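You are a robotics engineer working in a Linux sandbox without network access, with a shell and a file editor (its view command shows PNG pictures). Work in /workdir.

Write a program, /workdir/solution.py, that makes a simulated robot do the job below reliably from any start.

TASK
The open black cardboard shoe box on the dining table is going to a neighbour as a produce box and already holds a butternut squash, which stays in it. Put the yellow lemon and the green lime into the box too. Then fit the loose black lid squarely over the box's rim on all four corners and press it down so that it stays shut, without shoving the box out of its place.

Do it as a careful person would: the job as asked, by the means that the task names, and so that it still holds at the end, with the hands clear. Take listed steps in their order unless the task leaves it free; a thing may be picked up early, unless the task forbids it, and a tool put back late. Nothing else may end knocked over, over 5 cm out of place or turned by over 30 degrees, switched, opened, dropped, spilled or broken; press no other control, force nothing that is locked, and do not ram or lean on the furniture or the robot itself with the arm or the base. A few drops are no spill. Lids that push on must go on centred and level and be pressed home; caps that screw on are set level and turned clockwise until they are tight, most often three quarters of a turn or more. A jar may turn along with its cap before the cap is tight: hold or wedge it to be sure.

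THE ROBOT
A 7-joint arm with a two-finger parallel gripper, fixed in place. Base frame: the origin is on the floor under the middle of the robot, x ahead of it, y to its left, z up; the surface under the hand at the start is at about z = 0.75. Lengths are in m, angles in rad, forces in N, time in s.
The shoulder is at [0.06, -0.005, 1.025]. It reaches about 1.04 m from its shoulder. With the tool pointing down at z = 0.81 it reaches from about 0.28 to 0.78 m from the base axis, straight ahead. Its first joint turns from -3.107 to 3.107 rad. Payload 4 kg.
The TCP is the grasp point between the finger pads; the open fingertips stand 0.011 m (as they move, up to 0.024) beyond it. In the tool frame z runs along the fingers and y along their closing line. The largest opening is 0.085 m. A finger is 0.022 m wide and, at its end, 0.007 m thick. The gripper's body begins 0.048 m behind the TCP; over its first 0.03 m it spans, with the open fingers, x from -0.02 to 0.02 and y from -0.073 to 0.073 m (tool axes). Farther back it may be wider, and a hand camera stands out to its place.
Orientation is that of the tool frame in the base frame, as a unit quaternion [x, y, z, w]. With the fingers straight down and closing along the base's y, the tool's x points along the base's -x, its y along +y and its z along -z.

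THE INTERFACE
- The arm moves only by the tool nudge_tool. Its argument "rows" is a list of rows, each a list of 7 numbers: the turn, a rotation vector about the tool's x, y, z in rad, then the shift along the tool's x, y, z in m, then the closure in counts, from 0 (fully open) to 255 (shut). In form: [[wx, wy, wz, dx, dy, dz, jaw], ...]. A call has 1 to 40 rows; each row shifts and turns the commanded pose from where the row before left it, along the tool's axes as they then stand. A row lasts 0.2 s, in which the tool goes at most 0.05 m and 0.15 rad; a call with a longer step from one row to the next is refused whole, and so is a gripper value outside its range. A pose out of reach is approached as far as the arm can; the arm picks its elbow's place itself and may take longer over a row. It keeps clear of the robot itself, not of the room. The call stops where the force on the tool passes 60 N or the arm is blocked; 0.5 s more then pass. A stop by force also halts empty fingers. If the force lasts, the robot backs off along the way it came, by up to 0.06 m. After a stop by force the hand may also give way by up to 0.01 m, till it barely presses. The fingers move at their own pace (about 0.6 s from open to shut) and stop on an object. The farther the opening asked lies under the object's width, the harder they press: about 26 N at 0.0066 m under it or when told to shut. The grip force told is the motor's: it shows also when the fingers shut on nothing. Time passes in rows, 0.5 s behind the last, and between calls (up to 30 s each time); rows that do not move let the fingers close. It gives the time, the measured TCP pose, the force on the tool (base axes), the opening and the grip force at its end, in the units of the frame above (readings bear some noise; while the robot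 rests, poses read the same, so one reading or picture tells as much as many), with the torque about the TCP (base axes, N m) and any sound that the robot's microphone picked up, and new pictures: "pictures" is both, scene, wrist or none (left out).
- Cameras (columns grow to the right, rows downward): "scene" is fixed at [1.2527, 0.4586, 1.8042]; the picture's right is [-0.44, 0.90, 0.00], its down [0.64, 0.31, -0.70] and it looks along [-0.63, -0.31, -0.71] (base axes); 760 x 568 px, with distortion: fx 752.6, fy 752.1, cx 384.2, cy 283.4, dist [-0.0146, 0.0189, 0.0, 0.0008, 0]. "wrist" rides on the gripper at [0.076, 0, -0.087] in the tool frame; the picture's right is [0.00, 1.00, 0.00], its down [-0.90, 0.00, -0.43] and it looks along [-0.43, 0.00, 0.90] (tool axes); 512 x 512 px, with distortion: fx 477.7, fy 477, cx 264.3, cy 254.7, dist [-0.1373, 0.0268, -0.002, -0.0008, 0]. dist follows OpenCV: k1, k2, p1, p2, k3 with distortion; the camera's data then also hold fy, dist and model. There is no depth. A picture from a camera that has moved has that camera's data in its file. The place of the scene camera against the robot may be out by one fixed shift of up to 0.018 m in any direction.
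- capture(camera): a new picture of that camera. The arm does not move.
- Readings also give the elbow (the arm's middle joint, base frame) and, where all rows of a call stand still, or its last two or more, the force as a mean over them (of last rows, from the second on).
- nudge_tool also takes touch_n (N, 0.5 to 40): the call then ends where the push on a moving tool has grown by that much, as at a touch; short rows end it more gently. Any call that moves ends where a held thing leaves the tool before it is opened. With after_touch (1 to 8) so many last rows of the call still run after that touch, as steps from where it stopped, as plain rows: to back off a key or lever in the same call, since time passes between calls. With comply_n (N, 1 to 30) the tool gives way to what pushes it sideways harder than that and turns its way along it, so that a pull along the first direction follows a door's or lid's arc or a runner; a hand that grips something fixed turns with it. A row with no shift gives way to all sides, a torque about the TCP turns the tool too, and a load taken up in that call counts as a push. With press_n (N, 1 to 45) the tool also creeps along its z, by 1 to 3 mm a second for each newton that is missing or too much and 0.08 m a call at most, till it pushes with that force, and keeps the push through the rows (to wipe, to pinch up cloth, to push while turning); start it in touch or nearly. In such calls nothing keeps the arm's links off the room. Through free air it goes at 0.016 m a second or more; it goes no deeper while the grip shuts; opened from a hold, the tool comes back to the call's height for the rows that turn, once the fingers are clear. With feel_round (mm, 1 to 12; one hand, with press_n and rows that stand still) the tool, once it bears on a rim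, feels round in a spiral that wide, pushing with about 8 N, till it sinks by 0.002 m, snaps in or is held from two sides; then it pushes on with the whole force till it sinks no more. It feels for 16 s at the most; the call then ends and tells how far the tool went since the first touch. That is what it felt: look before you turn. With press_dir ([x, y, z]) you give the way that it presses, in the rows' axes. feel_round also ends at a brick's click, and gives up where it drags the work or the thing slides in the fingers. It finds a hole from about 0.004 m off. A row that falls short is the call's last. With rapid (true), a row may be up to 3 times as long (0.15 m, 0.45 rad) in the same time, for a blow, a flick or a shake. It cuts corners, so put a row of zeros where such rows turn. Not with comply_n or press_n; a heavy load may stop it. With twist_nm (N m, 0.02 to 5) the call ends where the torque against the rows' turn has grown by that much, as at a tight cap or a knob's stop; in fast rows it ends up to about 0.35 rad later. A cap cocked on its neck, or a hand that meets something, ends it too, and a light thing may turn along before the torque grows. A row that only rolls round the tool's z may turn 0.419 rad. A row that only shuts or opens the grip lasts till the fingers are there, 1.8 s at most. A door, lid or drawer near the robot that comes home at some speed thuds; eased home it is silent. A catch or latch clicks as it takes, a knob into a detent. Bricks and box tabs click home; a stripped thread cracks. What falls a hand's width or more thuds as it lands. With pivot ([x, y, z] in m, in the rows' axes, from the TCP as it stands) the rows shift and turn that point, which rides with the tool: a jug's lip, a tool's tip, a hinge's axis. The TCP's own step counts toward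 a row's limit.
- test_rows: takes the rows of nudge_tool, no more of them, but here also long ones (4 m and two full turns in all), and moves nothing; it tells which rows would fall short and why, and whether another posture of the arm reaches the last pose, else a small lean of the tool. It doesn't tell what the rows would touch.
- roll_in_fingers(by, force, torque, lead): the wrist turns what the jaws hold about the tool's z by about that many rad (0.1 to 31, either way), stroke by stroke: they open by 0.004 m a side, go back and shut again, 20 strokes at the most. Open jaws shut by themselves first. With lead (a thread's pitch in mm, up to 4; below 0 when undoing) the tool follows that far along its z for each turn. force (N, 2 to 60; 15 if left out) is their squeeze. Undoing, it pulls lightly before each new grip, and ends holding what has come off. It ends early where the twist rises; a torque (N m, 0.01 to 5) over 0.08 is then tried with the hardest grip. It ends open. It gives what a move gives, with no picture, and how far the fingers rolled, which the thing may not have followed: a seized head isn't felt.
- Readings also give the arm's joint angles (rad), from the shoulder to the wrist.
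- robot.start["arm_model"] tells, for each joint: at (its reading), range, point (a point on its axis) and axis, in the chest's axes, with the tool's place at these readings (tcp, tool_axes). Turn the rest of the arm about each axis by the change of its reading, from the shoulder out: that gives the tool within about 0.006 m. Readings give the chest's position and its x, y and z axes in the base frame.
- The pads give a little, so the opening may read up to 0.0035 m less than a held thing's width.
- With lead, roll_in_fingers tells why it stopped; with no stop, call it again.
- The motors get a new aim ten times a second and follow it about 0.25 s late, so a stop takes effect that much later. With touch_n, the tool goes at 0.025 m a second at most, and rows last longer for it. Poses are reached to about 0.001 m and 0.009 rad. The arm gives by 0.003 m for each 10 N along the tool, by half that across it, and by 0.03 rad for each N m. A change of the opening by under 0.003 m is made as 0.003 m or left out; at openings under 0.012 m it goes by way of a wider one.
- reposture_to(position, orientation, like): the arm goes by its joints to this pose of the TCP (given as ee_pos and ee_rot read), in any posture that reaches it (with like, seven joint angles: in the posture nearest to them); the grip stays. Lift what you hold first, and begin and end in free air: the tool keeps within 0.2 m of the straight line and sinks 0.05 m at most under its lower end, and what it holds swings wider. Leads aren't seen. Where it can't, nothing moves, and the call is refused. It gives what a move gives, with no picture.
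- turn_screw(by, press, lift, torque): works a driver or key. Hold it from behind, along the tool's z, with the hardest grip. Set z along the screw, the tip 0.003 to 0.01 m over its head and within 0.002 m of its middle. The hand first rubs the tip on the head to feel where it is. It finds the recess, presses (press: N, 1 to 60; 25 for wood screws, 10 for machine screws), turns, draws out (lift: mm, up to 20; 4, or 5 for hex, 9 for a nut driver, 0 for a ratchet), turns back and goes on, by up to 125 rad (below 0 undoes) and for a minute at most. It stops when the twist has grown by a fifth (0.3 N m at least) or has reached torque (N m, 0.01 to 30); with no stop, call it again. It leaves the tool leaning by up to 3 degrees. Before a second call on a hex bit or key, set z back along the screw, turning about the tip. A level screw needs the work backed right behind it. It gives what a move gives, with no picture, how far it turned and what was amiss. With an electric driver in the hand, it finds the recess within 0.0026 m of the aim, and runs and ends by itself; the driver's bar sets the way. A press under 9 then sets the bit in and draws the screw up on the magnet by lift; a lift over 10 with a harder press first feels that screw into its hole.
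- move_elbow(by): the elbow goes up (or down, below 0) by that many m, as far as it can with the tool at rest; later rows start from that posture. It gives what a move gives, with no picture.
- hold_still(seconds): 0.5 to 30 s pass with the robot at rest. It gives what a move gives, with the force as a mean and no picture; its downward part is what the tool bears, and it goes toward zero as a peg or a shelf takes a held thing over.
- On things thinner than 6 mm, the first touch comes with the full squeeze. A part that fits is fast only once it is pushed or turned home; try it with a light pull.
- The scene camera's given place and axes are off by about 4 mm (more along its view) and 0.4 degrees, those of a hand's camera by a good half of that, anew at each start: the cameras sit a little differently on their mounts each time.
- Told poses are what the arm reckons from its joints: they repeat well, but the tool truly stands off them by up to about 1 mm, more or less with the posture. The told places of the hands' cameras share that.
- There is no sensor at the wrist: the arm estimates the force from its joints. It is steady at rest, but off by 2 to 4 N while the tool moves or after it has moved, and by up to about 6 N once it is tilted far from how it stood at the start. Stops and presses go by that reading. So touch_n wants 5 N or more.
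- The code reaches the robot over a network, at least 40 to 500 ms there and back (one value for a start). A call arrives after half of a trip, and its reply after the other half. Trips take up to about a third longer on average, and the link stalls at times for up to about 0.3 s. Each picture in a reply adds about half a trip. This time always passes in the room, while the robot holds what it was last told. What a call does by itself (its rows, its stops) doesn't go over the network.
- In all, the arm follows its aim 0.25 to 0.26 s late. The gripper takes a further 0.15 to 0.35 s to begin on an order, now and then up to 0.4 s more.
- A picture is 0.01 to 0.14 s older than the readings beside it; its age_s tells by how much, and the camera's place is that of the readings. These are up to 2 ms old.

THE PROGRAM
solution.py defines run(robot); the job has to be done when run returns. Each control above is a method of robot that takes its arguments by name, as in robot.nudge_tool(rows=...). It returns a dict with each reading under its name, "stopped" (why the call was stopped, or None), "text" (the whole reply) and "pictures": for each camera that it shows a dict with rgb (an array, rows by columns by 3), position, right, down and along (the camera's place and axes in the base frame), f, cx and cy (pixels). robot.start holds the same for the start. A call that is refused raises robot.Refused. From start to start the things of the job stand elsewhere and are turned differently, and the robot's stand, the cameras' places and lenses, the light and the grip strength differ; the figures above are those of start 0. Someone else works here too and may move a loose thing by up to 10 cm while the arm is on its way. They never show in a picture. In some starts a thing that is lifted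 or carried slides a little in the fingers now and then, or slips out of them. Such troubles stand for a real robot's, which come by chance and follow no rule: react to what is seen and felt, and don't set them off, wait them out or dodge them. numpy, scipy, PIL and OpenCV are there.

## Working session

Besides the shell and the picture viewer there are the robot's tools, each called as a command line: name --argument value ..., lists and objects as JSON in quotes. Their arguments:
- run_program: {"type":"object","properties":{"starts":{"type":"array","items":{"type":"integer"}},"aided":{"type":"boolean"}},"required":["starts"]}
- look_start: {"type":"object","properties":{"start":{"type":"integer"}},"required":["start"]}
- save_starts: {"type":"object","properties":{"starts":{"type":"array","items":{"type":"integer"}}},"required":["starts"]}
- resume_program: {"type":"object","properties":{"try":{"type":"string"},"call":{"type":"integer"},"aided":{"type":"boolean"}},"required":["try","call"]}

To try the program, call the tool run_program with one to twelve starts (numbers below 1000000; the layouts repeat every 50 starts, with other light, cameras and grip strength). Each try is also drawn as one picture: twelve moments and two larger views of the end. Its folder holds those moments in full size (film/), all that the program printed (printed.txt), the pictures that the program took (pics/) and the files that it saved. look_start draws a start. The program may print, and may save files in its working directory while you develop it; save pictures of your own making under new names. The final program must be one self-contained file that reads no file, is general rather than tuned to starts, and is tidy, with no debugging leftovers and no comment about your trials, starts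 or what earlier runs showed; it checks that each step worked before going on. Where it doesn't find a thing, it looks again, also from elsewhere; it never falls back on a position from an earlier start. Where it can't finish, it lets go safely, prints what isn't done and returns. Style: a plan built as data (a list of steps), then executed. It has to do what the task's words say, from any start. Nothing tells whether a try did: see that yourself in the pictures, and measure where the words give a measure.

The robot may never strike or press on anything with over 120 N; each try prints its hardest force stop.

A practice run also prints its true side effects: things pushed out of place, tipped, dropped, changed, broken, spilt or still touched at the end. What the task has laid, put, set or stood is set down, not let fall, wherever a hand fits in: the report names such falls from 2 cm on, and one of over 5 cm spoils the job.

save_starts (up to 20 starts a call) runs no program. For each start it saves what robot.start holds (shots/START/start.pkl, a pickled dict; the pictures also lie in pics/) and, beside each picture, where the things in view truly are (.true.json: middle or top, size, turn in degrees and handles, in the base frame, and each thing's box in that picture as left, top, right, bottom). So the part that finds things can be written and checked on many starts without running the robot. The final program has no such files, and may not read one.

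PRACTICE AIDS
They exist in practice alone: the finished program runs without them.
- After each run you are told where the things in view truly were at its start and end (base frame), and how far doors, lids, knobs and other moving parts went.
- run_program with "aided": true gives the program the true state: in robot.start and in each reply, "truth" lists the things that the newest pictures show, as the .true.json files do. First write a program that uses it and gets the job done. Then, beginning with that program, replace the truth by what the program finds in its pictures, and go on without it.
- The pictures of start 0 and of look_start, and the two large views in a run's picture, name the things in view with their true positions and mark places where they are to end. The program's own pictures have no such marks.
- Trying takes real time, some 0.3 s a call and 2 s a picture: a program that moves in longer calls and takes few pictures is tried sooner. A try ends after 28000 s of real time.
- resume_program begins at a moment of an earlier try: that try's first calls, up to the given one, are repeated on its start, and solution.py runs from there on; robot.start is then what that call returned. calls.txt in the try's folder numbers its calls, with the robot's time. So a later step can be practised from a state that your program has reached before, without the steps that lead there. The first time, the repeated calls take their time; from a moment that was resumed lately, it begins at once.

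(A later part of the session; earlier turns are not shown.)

View /workdir/v/a.png

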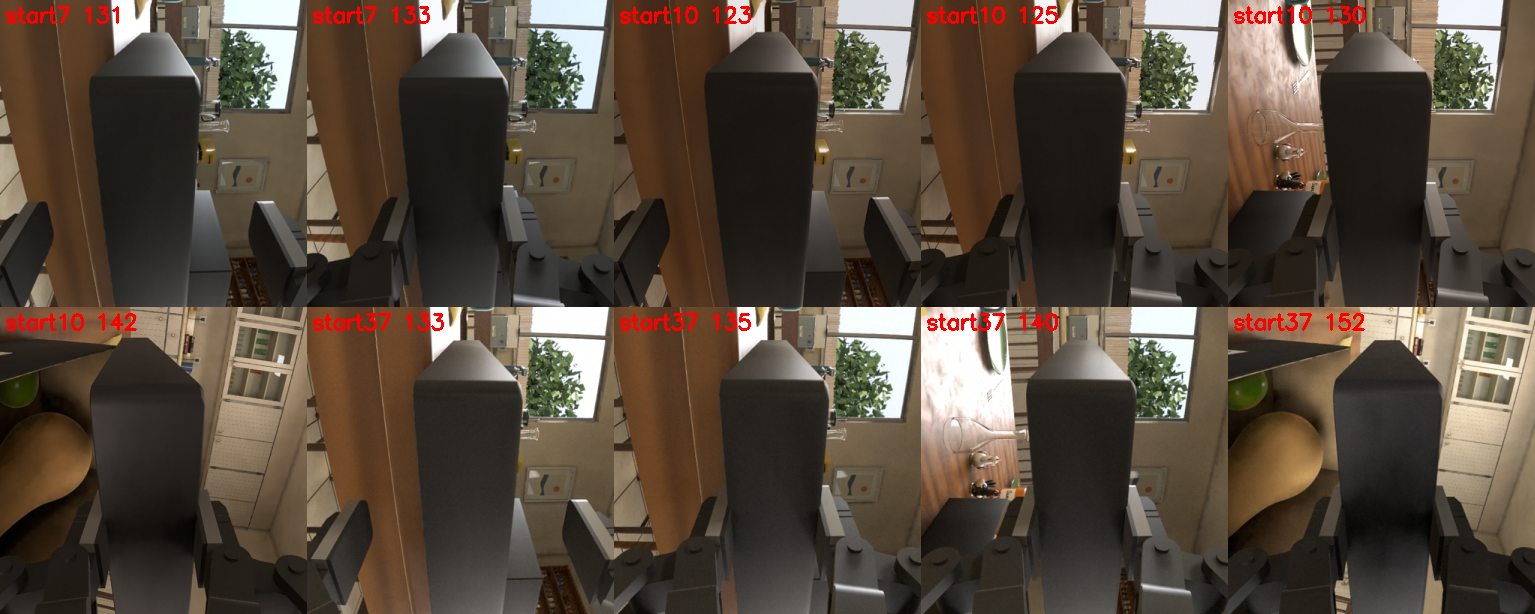

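```bash
cd /workdir; wc -l src/*.py; cat src/10_head.py src/20_arm.py
```

```text
  112 src/10_head.py
  292 src/20_arm.py
  380 src/30_vision.py
  113 src/40_room.py
  141 src/50_fruit.py
   92 src/60_lid.py
  405 src/70_steps.py
 1535 total
"""Put the lemon and the lime into the shoe box, fit the lid over its rim and press it shut."""
from itertools import product
from typing import Callable, NamedTuple

import cv2
import numpy as np
from scipy import ndimage
from scipy.optimize import least_squares
from scipy.spatial import cKDTree
from scipy.spatial.transform import Rotation

# Sizes of the things (length, width, height), in m.
TABLE_Z = 0.75
BOX = np.array([0.311, 0.191, 0.116])
LID = np.array([0.319, 0.199, 0.036])
CARD = 0.003
RIM_Z = TABLE_Z + BOX[2]
SHUT_Z = RIM_Z + 0.004
FLAT = 0.025
TALLEST = 0.17
CLEAR_Z = TABLE_Z + TALLEST + 0.06

# The robot.
MAX_OPENING = 0.085
WRIST_BACK = 0.309
REACH = 0.728
SHOULDER = np.array([0.06, 0.0, 1.025])
PLATFORM = (np.array([0.045, 0.05, 0.71]), np.array([0.127, 0.172, 0.032]))
MAST = (np.array([-0.045, 0.175]), 0.025)

X, Y, UP = np.eye(3)
TOOL_DOWN = np.diag([-1.0, 1.0, -1.0])


class Trouble(Exception):
    """A step did not work out."""


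# ---------------------------------------------------------------------------------------------
# Geometry
# ---------------------------------------------------------------------------------------------

def unit(v):
    return np.asarray(v, float) / np.linalg.norm(v)


def turn(axis, angle=1.0):
    return Rotation.from_rotvec(np.asarray(axis, float) * angle).as_matrix()


def turn_vector(R):
    return Rotation.from_matrix(R).as_rotvec()


def heading(angle):
    return np.array([np.cos(angle), np.sin(angle), 0.0])


def frame(z, y):
    """The axes with this z and a y as near to the given one as can be."""
    z = unit(z)
    y = unit(y - np.dot(y, z) * z)
    return np.column_stack([np.cross(y, z), y, z])


def block_gap(points, middle, half):
    """Distance of points from an axis-aligned block, negative inside it."""
    d = np.abs(points - middle) - half
    return np.linalg.norm(np.maximum(d, 0), axis=-1) + np.minimum(d.max(-1), 0)


def lattice(*axes):
    return np.stack(np.meshgrid(*axes, indexing="ij"), -1)


class Pose(NamedTuple):
    p: np.ndarray
    R: np.ndarray

    def __matmul__(self, other):
        return Pose(self.place(other.p), self.R @ other.R)

    def inverse(self):
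        return Pose(-self.p @ self.R, self.R.T)

    def place(self, points):
        return np.asarray(points) @ self.R.T + self.p

    def local(self, points):
        return (np.asarray(points) - self.p) @ self.R

    def shifted(self, by):
        return Pose(self.p + by, self.R)

    def at_height(self, z):
        return self.shifted((z - self.p[2]) * UP)

    def backed(self, by):
        return self.shifted(-by * self.R[:, 2])

    def changed(self, change):
        """The pose shifted by change[:3] and turned by change[3:], in its own axes."""
        return self @ Pose(np.asarray(change[:3], float), turn(change[3:]))

    @property
    def yaw(self):
        return np.arctan2(self.R[1, 0], self.R[0, 0])


def level_pose(x, y, z, yaw):
    return Pose(np.array([x, y, z]), turn(UP, yaw))


# ---------------------------------------------------------------------------------------------
# The arm
# ---------------------------------------------------------------------------------------------

NO_LOAD = np.zeros((0, 4))
GENTLE_N = 10.0
TOUCH_N = 7.0


def fingertip(opening):
    """How far the fingertips stand beyond the TCP."""
    return 0.024 - 0.053 * (1 - np.sqrt(1 - ((opening / 2 - 0.005) / 0.0572) ** 2))


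def hand_blocks(opening):
    """The hand as blocks (middles, half sizes) in the tool frame, the two pads first."""
    pad, tip = opening / 2, fingertip(opening)
    fingers = [(0.011, pad, pad + 0.008, tip - 0.038, tip),
               (0.008, pad, pad + 0.014, tip - 0.040, tip - 0.012),
               (0.014, pad - 0.004, pad + 0.031, tip - 0.062, tip - 0.036)]
    spans = [((-x, side * y0, z0), (x, side * y1, z1))
             for x, y0, y1, z0, z1 in fingers for side in (-1, 1)]
    wide = max(pad + 0.031, 0.064)
    spans += [((-0.020, -wide, -0.100), (0.020, wide, -0.048)),
              ((-0.038, -0.042, -0.240), (0.038, 0.042, -0.098)),
              ((-0.056, -0.022, -0.118), (-0.030, 0.022, -0.078)),
              ((0.061, -0.022, -0.116), (0.098, 0.022, -0.081)),
              ((0.030, -0.010, -0.128), (0.070, 0.010, -0.103)),
              ((0.030, -0.046, -0.166), (0.079, 0.046, -0.135))]
    low, high = np.array(spans).transpose(1, 0, 2)
    return (low + high) / 2, np.abs(high - low) / 2


def stretch(tcp, tool):
    """How far from the shoulder the wrist is with the tool at these places and axes."""
    return np.linalg.norm(tcp - WRIST_BACK * tool[..., 2] - SHOULDER, axis=-1)


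class Kinematics:
    """Forward and inverse kinematics, for batches of postures."""

    def __init__(self, start):
        model = start["arm_model"]
        chest = Pose(np.array(start["chest position"]), np.array(start["chest axes"]).T)
        self.at = np.array(model["at"])
        self.low, self.high = np.array(model["range"]).T
        self.points = chest.place(model["point"])
        self.axes = np.array([unit(chest.R @ axis) for axis in model["axis"]])
        self.tool = chest @ Pose(np.array(model["tcp"]), turn(turn_vector(np.array(model["tool_axes"]).T)))

    def forward(self, q):
        """The TCPs, the tool axes, and each joint's point and axis."""
        q = np.atleast_2d(q)
        R, t = np.tile(np.eye(3), (len(q), 1, 1)), np.zeros((len(q), 3))
        points, axes = [], []
        for i in range(7):
            points.append(R @ self.points[i] + t)
            axes.append(R @ self.axes[i])
            R = R @ turn(np.outer(q[:, i] - self.at[i], self.axes[i]))
            t = points[-1] - R @ self.points[i]
        return R @ self.tool.p + t, R @ self.tool.R, np.stack(points, 1), np.stack(axes, 1)

    def pose(self, q):
        tcp, tool, _, _ = self.forward(q)
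        return Pose(tcp[0], turn(turn_vector(tool[0])))

    def inverse(self, pose, seeds):
        """The postures at this pose that the seeds lead to."""
        q = np.array(seeds, float)
        for _ in range(30):
            tcp, tool, points, axes = self.forward(q)
            miss = np.hstack([pose.p - tcp, 0.3 * turn_vector(pose.R @ tool.transpose(0, 2, 1))])
            J = np.concatenate([np.cross(axes, tcp[:, None] - points), 0.3 * axes], 2)
            step = (J @ np.linalg.solve(J.transpose(0, 2, 1) @ J + 4e-4 * np.eye(6), miss[..., None]))[..., 0]
            step *= np.minimum(1, 0.5 / (np.abs(step).max(1, keepdims=True) + 1e-9))
            q = np.clip(q + step, self.low + 0.02, self.high - 0.02)
        return q[np.linalg.norm(miss, axis=1) < 5e-4]

    def links(self, q):
        """The upper arm, the forearm and the wrist as balls (centres, radii)."""
        tcp, tool, points, _ = self.forward(q)
        parts = [(points[:, 1], points[:, 3], 0.048, 8), (points[:, 3], points[:, 5], 0.046, 6),
                 (points[:, 5], tcp - 0.16 * tool[:, :, 2], 0.040, 4)]
        centres = [a[:, None] + np.linspace(0, 1, n)[:, None] * (b - a)[:, None] for a, b, _, n in parts]
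        return np.concatenate(centres, 1), np.concatenate([[r] * n for _, _, r, n in parts])


class Arm:
    """Moves the robot, keeps it clear of the room and checks that it arrives."""

    HAND_BALLS = np.array([[0, -0.035, -0.005, 0.025], [0, 0.035, -0.005, 0.025], [0, -0.04, -0.06, 0.036],
                           [0, 0.04, -0.06, 0.036], [-0.015, 0, -0.11, 0.048], [0.078, 0, -0.1, 0.03],
                           [0.05, 0, -0.15, 0.045]])

    def __init__(self, robot, room):
        self.robot, self.room = robot, room
        self.kinematics = Kinematics(robot.start)
        self.random = np.random.default_rng(0)
        self.reading = robot.start
        self.aim = self.pose
        self.jaw = 0.0
        self.load = NO_LOAD
        self.heard_snap = False

    @property
    def pose(self):
        return Pose(np.array(self.reading["ee_pos"]), Rotation.from_quat(self.reading["ee_rot"]).as_matrix())

    @property
    def posture(self):
        return np.array(self.reading["joint angles"])

    @property
    def opening(self):
        return self.reading["gripper_width"]

    @property
    def asked(self):
        return MAX_OPENING * (1 - self.jaw / 255)

    @property
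    def holding(self):
        return self.reading["grip_force"] > 3 and self.opening > 0.02

    # Planning

    def clearance(self, q, travelling=False):
        """How far each posture keeps from the room and from the robot itself.

        When travelling, all that moves has to stay above whatever may stand on the table.
        """
        links, link_radii = self.kinematics.links(q)
        tcp, tool, _, _ = self.kinematics.forward(q)
        balls = np.vstack([self.HAND_BALLS, self.load])
        centres = np.concatenate([links, tcp[:, None] + balls[:, :3] @ tool.transpose(0, 2, 1)], 1)
        radii = np.concatenate([link_radii, balls[:, 3]])
        room = self.room.headroom(centres) - radii if travelling else self.room.gap(links) - link_radii
        mast = np.linalg.norm(centres[..., :2] - MAST[0], axis=-1) - MAST[1]
        stand = np.minimum(block_gap(centres, *PLATFORM), mast) + 0.015 - radii
        column = block_gap(centres[:, 10:], SHOULDER - 0.13 * UP, [0.0, 0.0, 0.15]) - 0.05 - radii[10:]
        upper_arm = np.linalg.norm(centres[:, 17:, None] - centres[:, None, :8], axis=-1).min(2) - 0.05 - radii[17:]
        ahead = centres[:, 7:, 0] + 0.27
        elbow = centres[:, 7:8]
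        elbow_ahead = np.where(elbow[..., 2] < 1.3, elbow[..., 0] + 0.09, 1)
        return np.hstack([room, stand, column, upper_arm, ahead, elbow_ahead]).min(1)

    def strain(self, q):
        """A cost that rises near obstacles and near the joints' ends."""
        to_end = np.minimum(q - self.kinematics.low, self.kinematics.high - q)
        gap = self.clearance(q)
        return np.where(gap > 0, 4 * np.exp(-gap / 0.02) + 2 * np.exp(-to_end / 0.15).sum(1), np.inf)

    def chain(self, poses, from_here=False):
        """The cost and the postures of the easiest unbroken way through these poses, or None."""
        if max(stretch(pose.p, pose.R) for pose in poses) > REACH:
            return None
        here, layers = self.posture, []
        last, total = here[None], np.zeros(1)
        for i, pose in enumerate(poses):
            free = i == 0 and not from_here
            near = last[self.random.integers(len(last), size=max(len(last), 60))]
            seeds = np.vstack([last, near + self.random.normal(0, 0.3 if i == 0 else 0.15, near.shape)])
            if free:
                seeds = np.vstack([seeds, self.random.uniform(self.kinematics.low, self.kinematics.high, (300, 7))])
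            q = self.kinematics.inverse(pose, seeds)
            if not len(q):
                return None
            steps = np.abs(q[:, None] - last)
            if free:
                costs = 0.25 * np.linalg.norm(steps, axis=2)
            else:
                costs = total + np.where(steps.max(2) < 0.7, (steps ** 2).sum(2), np.inf)
            total = costs.min(1) + self.strain(q)
            order = np.argsort(total)[:np.isfinite(total).sum()]
            if not len(order):
                return None
            keep = order[np.unique(np.round(q[order] / 0.18), axis=0, return_index=True)[1]]
            last, total = q[keep], total[keep]
            layers.append((last, costs.argmin(1)[keep]))
        i, postures = total.argmin(), []
        for q, before in reversed(layers):
            postures.insert(0, q[i])
            i = before[i]
        return total.min(), postures

    def routes(self, goal):
        """Clear ways in joint space from here to a posture, as lists of postures, the shortest first."""
        here = self.posture
        need = min(0.03, self.clearance(np.array([here, goal]), True).min() - 0.004)
        along = np.linspace(0, 1, 16)[:, None]
        spread = self.random.uniform(0.05, 0.9, (600, 1)) * self.random.normal(size=(600, 7))
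        vias = here + self.random.uniform(0.2, 0.8, (600, 1)) * (goal - here) + spread
        vias = np.clip(vias, self.kinematics.low + 0.1, self.kinematics.high - 0.1)
        length = np.linalg.norm(vias - here, axis=1) + np.linalg.norm(vias - goal, axis=1)
        for way in [[goal]] + [[via, goal] for via in vias[np.argsort(length)]]:
            q = np.vstack([a + along * (b - a) for a, b in zip([here] + way, way)])
            if self.clearance(q, True).min() >= need:
                yield way

    # Moving

    def note(self, reading):
        self.reading = reading
        self.heard_snap |= "snap" in reading["text"]

    def reposture(self, q, pose=None):
        pose = pose or self.kinematics.pose(q)
        self.note(self.robot.reposture_to(position=pose.p.tolist(), like=q.tolist(),
                                          orientation=Rotation.from_matrix(pose.R).as_quat().tolist()))
        arrived = self.arrived(pose)
        self.check_stop()
        if not arrived:
            raise Trouble("the arm did not arrive")

    def travel(self, goal, pose):
        """Goes through free air to a posture that has this pose."""
        for _, skip in zip(range(4), (0, 1, 5, 20)):
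            way = next((w for i, w in enumerate(self.routes(goal)) if i >= skip), None)
            if way is None:
                break
            try:
                for end in way:
                    steps = np.linspace(self.posture, end, 2 + int(np.abs(end - self.posture).max() / 0.9))[1:]
                    for i, q in enumerate(steps, 1):
                        self.reposture(q, pose if end is goal and i == len(steps) else None)
                return
            except self.robot.Refused:
                continue
        raise Trouble("the arm finds no clear way")

    def rows(self, goal, step, swing):
        spin = turn_vector(self.aim.R.T @ goal.R)
        shift = goal.p - self.aim.p
        count = int(max(np.linalg.norm(shift) / step, np.linalg.norm(spin) / swing)) + 1
        return [[*(spin / count).tolist(), *(shift / count @ self.aim.R @ turn(spin, i / count)).tolist(), self.jaw]
                for i in range(count)]

    def line(self, goal, step=0.03, swing=0.1, touch=None):
        """Goes straight to a pose. With touch, a push of so many N ends the move; it tells whether one did."""
        for _ in range(2):
            rows = self.rows(goal, step, swing)
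            for first in range(0, len(rows), 40):
                part = rows[first:first + 40]
                if "every row is in reach" not in self.robot.test_rows(rows=part)["text"]:
                    raise Trouble("the arm cannot follow a straight line here")
                self.nudge(part, **({"touch_n": touch} if touch else {}))
                if self.reading["stopped"] and touch:
                    return True
                self.check_stop()
            if self.arrived(goal):
                return False
        raise Trouble("the hand did not arrive")

    def nudge(self, rows, **options):
        self.note(self.robot.nudge_tool(rows=rows, **options))
        self.aim = self.pose

    def arrived(self, goal):
        off = goal.inverse() @ self.pose
        there = np.linalg.norm(off.p) < 0.005 and np.linalg.norm(turn_vector(off.R)) < 0.03
        self.aim = goal if there else self.pose
        return there

    def check_stop(self):
        if self.reading["stopped"]:
            raise Trouble(f"the arm was stopped ({self.reading['stopped']})")

    def set_opening(self, opening):
        self.jaw = float(np.clip(255 * (1 - opening / MAX_OPENING), 0, 255))
        self.note(self.robot.nudge_tool(rows=[[0, 0, 0, 0, 0, 0, self.jaw]] * 5))


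    def rise(self, z=CLEAR_Z):
        """Goes straight up to this height, drawing in towards the shoulder if it is out of reach."""
        if self.aim.p[2] < z - 0.005:
            goal = self.aim.at_height(z)
            inwards = unit((SHOULDER - goal.backed(WRIST_BACK).p) * [1, 1, 0])
            while stretch(*goal) > REACH - 0.01:
                goal = goal.shifted(0.01 * inwards)
            self.line(goal)

    def shut(self):
        self.set_opening(0.0)

    def squeeze(self):
        """Closes the fingers in small steps till they hold a fruit without bruising it; tells whether they do."""
        while self.asked > 0.03:
            if self.reading["grip_force"] >= GENTLE_N:
                return True
            self.set_opening(self.asked - 0.0031)
        return False
```

```bash
cd /workdir; cat src/30_vision.py
```

```text
# ---------------------------------------------------------------------------------------------
# Pictures
# ---------------------------------------------------------------------------------------------

WOOD_RGB = np.array([1.0, 0.68, 0.42])


def hue_saturation_value(rgb):
    return np.moveaxis(cv2.cvtColor(rgb.astype(np.float32), cv2.COLOR_RGB2HSV), -1, 0)


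def between(values, low, high):
    return (values > low) & (values < high)


def disc(radius):
    return cv2.getStructuringElement(cv2.MORPH_ELLIPSE, (2 * radius + 1, 2 * radius + 1))


def camera_pose(picture):
    axes = np.column_stack([picture["right"], picture["down"], picture["along"]])
    return Pose(np.array(picture["position"], float), turn(turn_vector(axes)))


class Camera:
    """What is known about a camera: its colour gains and the error of its mount."""

    def __init__(self):
        self.gains = np.ones(3)
        self.error = np.zeros(6)

    def balance(self, views):
        """Sets the gains so that the table's wood has its usual tone in these views."""
        rgb = np.concatenate([cv2.blur(view.raw, (4, 4))[::4, ::4] for view in views])
        hue, saturation, value = hue_saturation_value(rgb)
        wood = rgb[between(hue, 12, 34) & between(saturation, 0.42, 0.8) & between(value, 0.2, 0.9)]
        if len(wood) > 1000:
            self.gains = WOOD_RGB / np.median(wood / wood[:, :1], 0)
        for view in views:
            view.develop()


class View:
    """One picture, with the means to go between its pixels and the base frame."""

    def __init__(self, picture, camera, hand=None):
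        self.camera, self.told = camera, camera_pose(picture)
        self.matrix = np.array([[picture["f"], 0, picture["cx"]],
                                [0, picture.get("fy", picture["f"]), picture["cy"]], [0, 0, 1]])
        self.distortion = np.array(picture.get("dist", np.zeros(5)), float)
        self.raw = (picture["rgb"] / 255).astype(np.float32)
        self.develop()
        self.clear = np.zeros(self.hue.shape, np.float32)
        self.clear[2:-2, 2:-2] = 1
        if hand:
            self.hide_fingers(*hand)

    def develop(self):
        rgb = np.where(self.raw > 0.97, self.raw, np.minimum(self.raw * self.camera.gains, 1)).astype(np.float32)
        self.hue, self.saturation, self.value = hue_saturation_value(cv2.GaussianBlur(rgb, (0, 0), 1.0))
        self.vivid = 2 * rgb.max(2) - rgb.min(2)

    def hide_fingers(self, tool, opening):
        corners = np.array(list(product((-1, 1), repeat=3)))
        for middle, half in list(zip(*hand_blocks(opening)))[:6]:
            outline = self.project(tool.place(middle + corners * (half + 0.003)), self.told)
            cv2.fillConvexPoly(self.clear, cv2.convexHull(outline.astype(np.int32)), 0)

    @property
    def pose(self):
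        return self.told.changed(self.camera.error)

    def project(self, points, pose=None):
        local = (pose or self.pose).local(points)
        x, y = (local[..., i] / np.maximum(local[..., 2], 1e-3) for i in (0, 1))
        k1, k2, p1, p2, k3 = self.distortion
        r2 = np.minimum(x * x + y * y, 1.5)
        radial = 1 + k1 * r2 + k2 * r2 ** 2 + k3 * r2 ** 3
        bent = np.stack([x * radial + 2 * p1 * x * y + p2 * (r2 + 2 * x * x),
                         y * radial + p1 * (r2 + 2 * y * y) + 2 * p2 * x * y], -1)
        return np.clip(bent * np.diag(self.matrix)[:2] + self.matrix[:2, 2], -3000, 3000)

    def rays(self, pixels):
        flat = cv2.undistortPoints(np.array(pixels, float).reshape(-1, 1, 2), self.matrix, self.distortion)[:, 0]
        rays = np.column_stack([flat, np.ones(len(flat))]) @ self.pose.R.T
        return rays / np.linalg.norm(rays, axis=1, keepdims=True)

    @staticmethod
    def read(image, pixels):
        """The image's values at a 2-d array of pixels."""
        return cv2.remap(image.astype(np.float32), pixels.astype(np.float32), None, cv2.INTER_LINEAR)

    def wood(self):
        return between(self.hue, 19, 32) & between(self.saturation, 0.40, 0.72)

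    def cardboard(self):
        return between(self.hue, 31, 42) & between(self.saturation, 0.33, 0.85)

    def black(self):
        return (self.saturation < 0.33) & (self.value < 0.5)


def mosaic(views, images, points):
    """The mean of the views' images at a 2-d array of points, and which points were seen at all."""
    total, weight = 0, 0
    for view, image in zip(views, images):
        pixels = view.project(points)
        seen = view.read(view.clear, pixels)
        total, weight = total + seen * view.read(image, pixels), weight + seen
    return total / np.maximum(weight, 1e-6), weight > 0.5


# ---------------------------------------------------------------------------------------------
# Finding the table's edge, the box, the lid and the squash
# ---------------------------------------------------------------------------------------------

CELL = 0.004
GROUND = lattice(np.arange(0.05, 1.2, CELL), np.arange(-0.7, 0.85, CELL), [0.0])[:, :, 0]


def best_match(image, seen, depth_in_shape, reach, yaws, band=0.014, fill=0.0):
    """Where and how turned a shape stands out best from its surround: score, cell and yaw."""
    span = np.arange(-int(reach / CELL), int(reach / CELL) + 1) * CELL
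    offsets = lattice(span, span, [0.0])[:, :, 0]
    image, seen = (image * seen).astype(np.float32), seen.astype(np.float32)

    def mean(region):
        kernel = (region / region.sum()).astype(np.float32)
        cover = cv2.filter2D(seen, -1, kernel, borderType=cv2.BORDER_CONSTANT)
        return cv2.filter2D(image, -1, kernel, borderType=cv2.BORDER_CONSTANT) / np.maximum(cover, 1e-3), cover

    best = (-np.inf, None, None)
    for yaw in yaws:
        depth = depth_in_shape(offsets @ turn(UP, yaw))
        inside, cover_in = mean(between(depth, 0, band) + fill * (depth > 0))
        outside, cover_out = mean(between(depth, -band, 0))
        score = (inside - outside) * np.minimum(1, np.minimum(cover_in, cover_out) / 0.8)
        if score.max() > best[0]:
            best = (score.max(), np.unravel_index(score.argmax(), score.shape), yaw)
    return best


def find_rectangle(views, masks, size, z):
    """The rough pose of a level rectangle at this height that the masks fill, or None."""
    image, seen = mosaic(views, masks, GROUND + z * UP)
    seen &= block_gap(GROUND[..., :2], PLATFORM[0][:2], PLATFORM[1][:2]) > 0
    score, cell, yaw = best_match(image, seen, lambda p: -block_gap(p[..., :2], 0, size[:2] / 2), 0.21,
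                                  np.radians(np.arange(0, 180, 3)), fill=0.3)
    return level_pose(*GROUND[cell][:2], z, yaw) if score > 0.4 else None


def find_table_edge(views):
    """A frame on the table's near edge whose x points onto the table, or None."""
    wood, seen = mosaic(views, [view.wood() for view in views], GROUND + TABLE_Z * UP)
    points, wood, best = GROUND[seen], wood[seen], (0, None)
    for yaw in np.radians(np.arange(-45, 45, 0.5)):
        row = np.round(points @ heading(yaw) / CELL).astype(int) + 200
        share = np.bincount(row, wood, 500) / np.maximum(np.bincount(row, minlength=500), 60)
        rise = np.convolve(share, [1, 1, 1, -2, -2, -2], "same")[:200 + int(0.7 / CELL)] / 3
        if rise.max() > best[0]:
            best = (rise.max(), Pose((rise.argmax() - 200.5) * CELL * heading(yaw) + TABLE_Z * UP, turn(UP, yaw)))
    return best[1] if best[0] > 0.3 else None


SQUASH_BALLS = np.array([(-0.064, 0.051), (-0.045, 0.049), (-0.025, 0.043), (-0.005, 0.037), (0.015, 0.033),
                         (0.035, 0.031), (0.055, 0.030), (0.075, 0.028)])
SQUASH_Z = TABLE_Z + 0.054


def depth_in_squash(points):
    return np.max([r - np.linalg.norm(points - x * X, axis=-1) for x, r in SQUASH_BALLS], 0)


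def find_squash(view, box):
    """The pose of the squash (x towards its neck) in a view from above the box, or None."""
    spots = lattice(*(np.arange(-s / 2, s / 2, CELL) for s in BOX[:2]), [SQUASH_Z - RIM_Z])[:, :, 0]
    light, seen = mosaic([view], [np.log(view.value + 0.02)], box.place(spots))
    score, cell, yaw = best_match(light, seen, depth_in_squash, 0.14, np.radians(np.arange(0, 360, 5)), band=0.01)
    return box @ Pose(spots[cell], turn(UP, yaw)) if score > 0.25 else None


def outline(size, pose, eye, open_top):
    """Points on the edges of a black block that show from the eye: place, direction, way to the black side.

    The block's frame lies in the middle of its top. An open top shows as a black-to-brown step all round.
    """
    eye, half, edges = pose.local(eye), size / 2, []
    middle = -half[2] * UP
    faces = [(axis, side) for axis in range(3) for side in (-1, 1)]
    facing = {(axis, side): side * (eye - middle)[axis] > half[axis] for axis, side in faces}
    for a, b in product(faces, faces):
        if a[0] >= b[0]:
            continue
        out_a, out_b = (side * np.eye(3)[axis] for axis, side in (a, b))
        along = np.eye(3)[3 - a[0] - b[0]]
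        centre = middle + (out_a + out_b) * half
        if open_top and b == (2, 1):
            centre, black_side = centre - 0.0015 * out_a, out_a
        elif facing[a] != facing[b]:
            black_side = -(out_a + out_b)
            centre = centre + 0.0005 * black_side
        else:
            continue
        reach = along @ half - 0.008
        edges += [(centre + t * along, along, black_side) for t in np.arange(-reach, reach, 0.008)]
    return np.array(edges).transpose(1, 0, 2)


def seek_edges(view, pose, edges, width):
    """Where the edges show in the view, sought so many pixels to either side.

    Gives the edge points that were found, their pixels, the pixel normals, and how many were in sight.
    """
    points, along, black_side = edges
    pixels = view.project(pose.place(points))
    tangent = view.project(pose.place(points + 0.002 * along)) - pixels
    tangent /= np.linalg.norm(tangent, axis=1, keepdims=True) + 1e-9
    normal = tangent[:, ::-1] * [1, -1]
    normal *= np.sign(np.sum(normal * (pixels - view.project(pose.place(points + 0.002 * black_side))), 1))[:, None]
    across = np.arange(-width - 1, width + 1.01, 0.25)
    lines = pixels[:, None] + across[:, None] * normal[:, None]
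    profile = np.mean([view.read(view.vivid, lines + t * tangent[:, None]) for t in range(-2, 3)], 0)
    rise = ndimage.gaussian_filter1d(np.sqrt(profile + 0.02), 3, order=1)[:, 4:-4] * 4
    in_sight = view.read(view.clear, lines).min(1) > 0.9
    found = in_sight & (rise.max(1) > 0.02) & between(rise.argmax(1), 0, rise.shape[1] - 1)
    hits = pixels + across[4 + rise.argmax(1), None] * normal
    return points[found], hits[found], normal[found], in_sight.sum()


LEVEL = [0, 1, 5]
FREE = [0, 1, 2, 3, 4, 5]
MOUNT_SPREAD = np.array([0.002, 0.002, 0.003, 0.004, 0.004, 0.004])


def fit_blocks(views, blocks, calibrate=False, widths=(14, 8, 4, 3)):
    """Fits blocks (size, open top, rough pose, free axes) to their outlines, and if asked the camera's mount.

    Gives their poses, and for each the share of its outline in sight that was found where it belongs.
    """
    camera, poses = views[0].camera, [block[2] for block in blocks]
    starts = np.cumsum([0] + [len(block[3]) for block in blocks])

    def unpack(x):
        changes = np.zeros((len(blocks), 6))
        for change, block, start in zip(changes, blocks, starts):
            change[block[3]] = x[start:start + len(block[3])]
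        return [pose.changed(c) for pose, c in zip(poses, changes)], x[-6:] if calibrate else camera.error

    def misses(x):
        moved, error = unpack(x)
        return [np.sum((view.project(moved[i].place(points), view.told.changed(error)) - hits) * normal, 1)
                for i, view, (points, hits, normal, _) in sought]

    def residuals(x):
        prior = [x[:starts[-1]] / 0.05] + ([x[-6:] / MOUNT_SPREAD] * 8 if calibrate else [])
        return np.concatenate(misses(x) + prior)

    for width in widths:
        sought = [(i, view, seek_edges(view, poses[i], outline(size, poses[i], view.pose.p, open_top), width))
                  for i, (size, open_top, _, _) in enumerate(blocks) for view in views]
        first = np.concatenate([np.zeros(starts[-1]), camera.error if calibrate else []])
        x = least_squares(residuals, first, loss="cauchy", f_scale=width / 4, x_scale=0.001, max_nfev=25).x
        last = misses(x)
        poses, camera.error = unpack(x)
    good, in_sight = np.zeros((2, len(blocks)))
    for (i, _, found), miss in zip(sought, last):
        good[i] += np.sum(np.abs(miss) < 1.5)
        in_sight[i] += found[3]
    return poses, good / np.maximum(in_sight, 60)


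# ---------------------------------------------------------------------------------------------
# Finding the fruit and the things that stand around
# ---------------------------------------------------------------------------------------------

class Fruit(NamedTuple):
    name: str
    length: float
    width: float
    hues: tuple
    core_hues: tuple
    saturation: float

    @property
    def radii(self):
        return np.array([self.length, self.width, self.width]) / 2

    @property
    def opening(self):
        return min(self.length + 0.019, MAX_OPENING)


LEMON = Fruit("lemon", 0.084, 0.057, (39, 66), (41, 58), 0.66)
LIME = Fruit("lime", 0.059, 0.047, (48, 110), (67, 105), 0.58)


class Sighting(NamedTuple):
    eye: np.ndarray
    ray: np.ndarray
    distance: float
    long_axis: np.ndarray

    def at_height(self, z):
        return self.eye + self.ray * (z - self.eye[2]) / self.ray[2]

    def misses(self, point):
        return np.linalg.norm(np.cross(point - self.eye, self.ray))


def fruit_mask(view, fruit):
    """The pixels of the fruit's colour, with the highlights among them."""
    coloured = between(view.hue, *fruit.hues) & (view.saturation > fruit.saturation - 0.33) & (view.value > 0.12)
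    strong = coloured & between(view.hue, *fruit.core_hues) & (view.saturation > fruit.saturation)
    strong = ndimage.binary_opening(strong, disc(2))
    near = ndimage.distance_transform_edt(~strong) < 18
    patches, _ = ndimage.label(coloured & (near | (view.value > 0.92)))
    mask = ndimage.binary_fill_holes(np.isin(patches, patches[strong]))
    return cv2.morphologyEx(mask.astype(np.uint8), cv2.MORPH_OPEN, disc(3))


def sight_fruit(view, fruit):
    """The whole, oval patches of the fruit's colour that have its size somewhere just above the table."""
    sightings = []
    for contour in cv2.findContours(fruit_mask(view, fruit), cv2.RETR_EXTERNAL, cv2.CHAIN_APPROX_NONE)[0]:
        hull = cv2.convexHull(contour)
        if cv2.contourArea(contour) < max(120, 0.85 * cv2.contourArea(hull)):
            continue
        if view.read(view.clear, contour).min() < 0.5:
            continue
        rays = view.rays(hull)
        axes = frame(rays.mean(0), view.pose.R[:, 1])
        local = rays @ axes
        m = cv2.moments((1000 * local[:, :2] / local[:, 2:]).astype(np.float32))
        spread, ways = np.linalg.eigh(np.array([[m["mu20"], m["mu11"]], [m["mu11"], m["mu02"]]]) / m["m00"])
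        across, lengthways = 4 * np.sqrt(spread) / 1000 + 1 / view.matrix[0, 0]
        ray = unit(axes @ [m["m10"] / m["m00"], m["m01"] / m["m00"], 1000])
        distance = fruit.width / across
        on_table = (TABLE_Z + fruit.width / 2 - view.pose.p[2]) / min(ray[2], -0.05)
        if 0.68 < distance / on_table < 1.2 and lengthways / across < 1.15 * fruit.length / fruit.width:
            long_axis = axes[:, :2] @ ways[:, 1]
            sightings.append(Sighting(view.pose.p, ray, distance, unit(long_axis - ray * long_axis[2] / ray[2])))
    return sightings


def triangulate(sightings):
    """The point nearest to the sightings' rays, and by how much it misses them."""
    aside = [np.eye(3) - np.outer(s.ray, s.ray) for s in sightings]
    point = np.linalg.lstsq(sum(aside), sum(A @ s.eye for A, s in zip(aside, sightings)), rcond=None)[0]
    return point, max(np.linalg.norm(A @ (point - s.eye)) for A, s in zip(aside, sightings))


def bare_table(view):
    """The pixels that show nothing but the table's top. Glass gives itself away by its edges."""
    light = cv2.GaussianBlur(np.log(view.value + 0.03), (0, 0), 0.8)
    smooth = np.abs(light - cv2.GaussianBlur(light, (0, 0), 2.5)) < 0.03
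    bare = (view.wood() & smooth & (view.clear > 0)).astype(np.uint8)
    return cv2.dilate(cv2.erode(bare, disc(9)), disc(7))


def find_clutter(views):
    """Points that fill whatever stands on the table: the space through which no view sees the bare top.

    Patches as wide as a plate or a napkin are taken to be flat.
    """
    masks = [bare_table(view) for view in views]
    standing, points = np.ones(GROUND.shape[:2], np.uint8), []
    for layer, height in enumerate(np.arange(0.008, TALLEST, 0.008)):
        cells = np.nonzero(cv2.dilate(standing, disc(1)))
        spots = GROUND[cells] + (TABLE_Z + height) * UP
        rows = np.resize(spots, (len(spots) // 1000 + 1, 1000, 3))
        free = np.any([view.read(mask, view.project(rows)) > 0.9 for view, mask in zip(views, masks)], 0)
        standing[cells] = ~free.ravel()[:len(spots)]
        if layer == 0:
            standing = cv2.morphologyEx(standing, cv2.MORPH_OPEN, disc(1))
            flat = cv2.dilate(cv2.erode(standing, disc(17)), disc(20))
        if height > FLAT:
            standing[flat > 0] = 0
        points.append(GROUND[standing > 0] + (TABLE_Z + height) * UP)
    return np.vstack(points)
```

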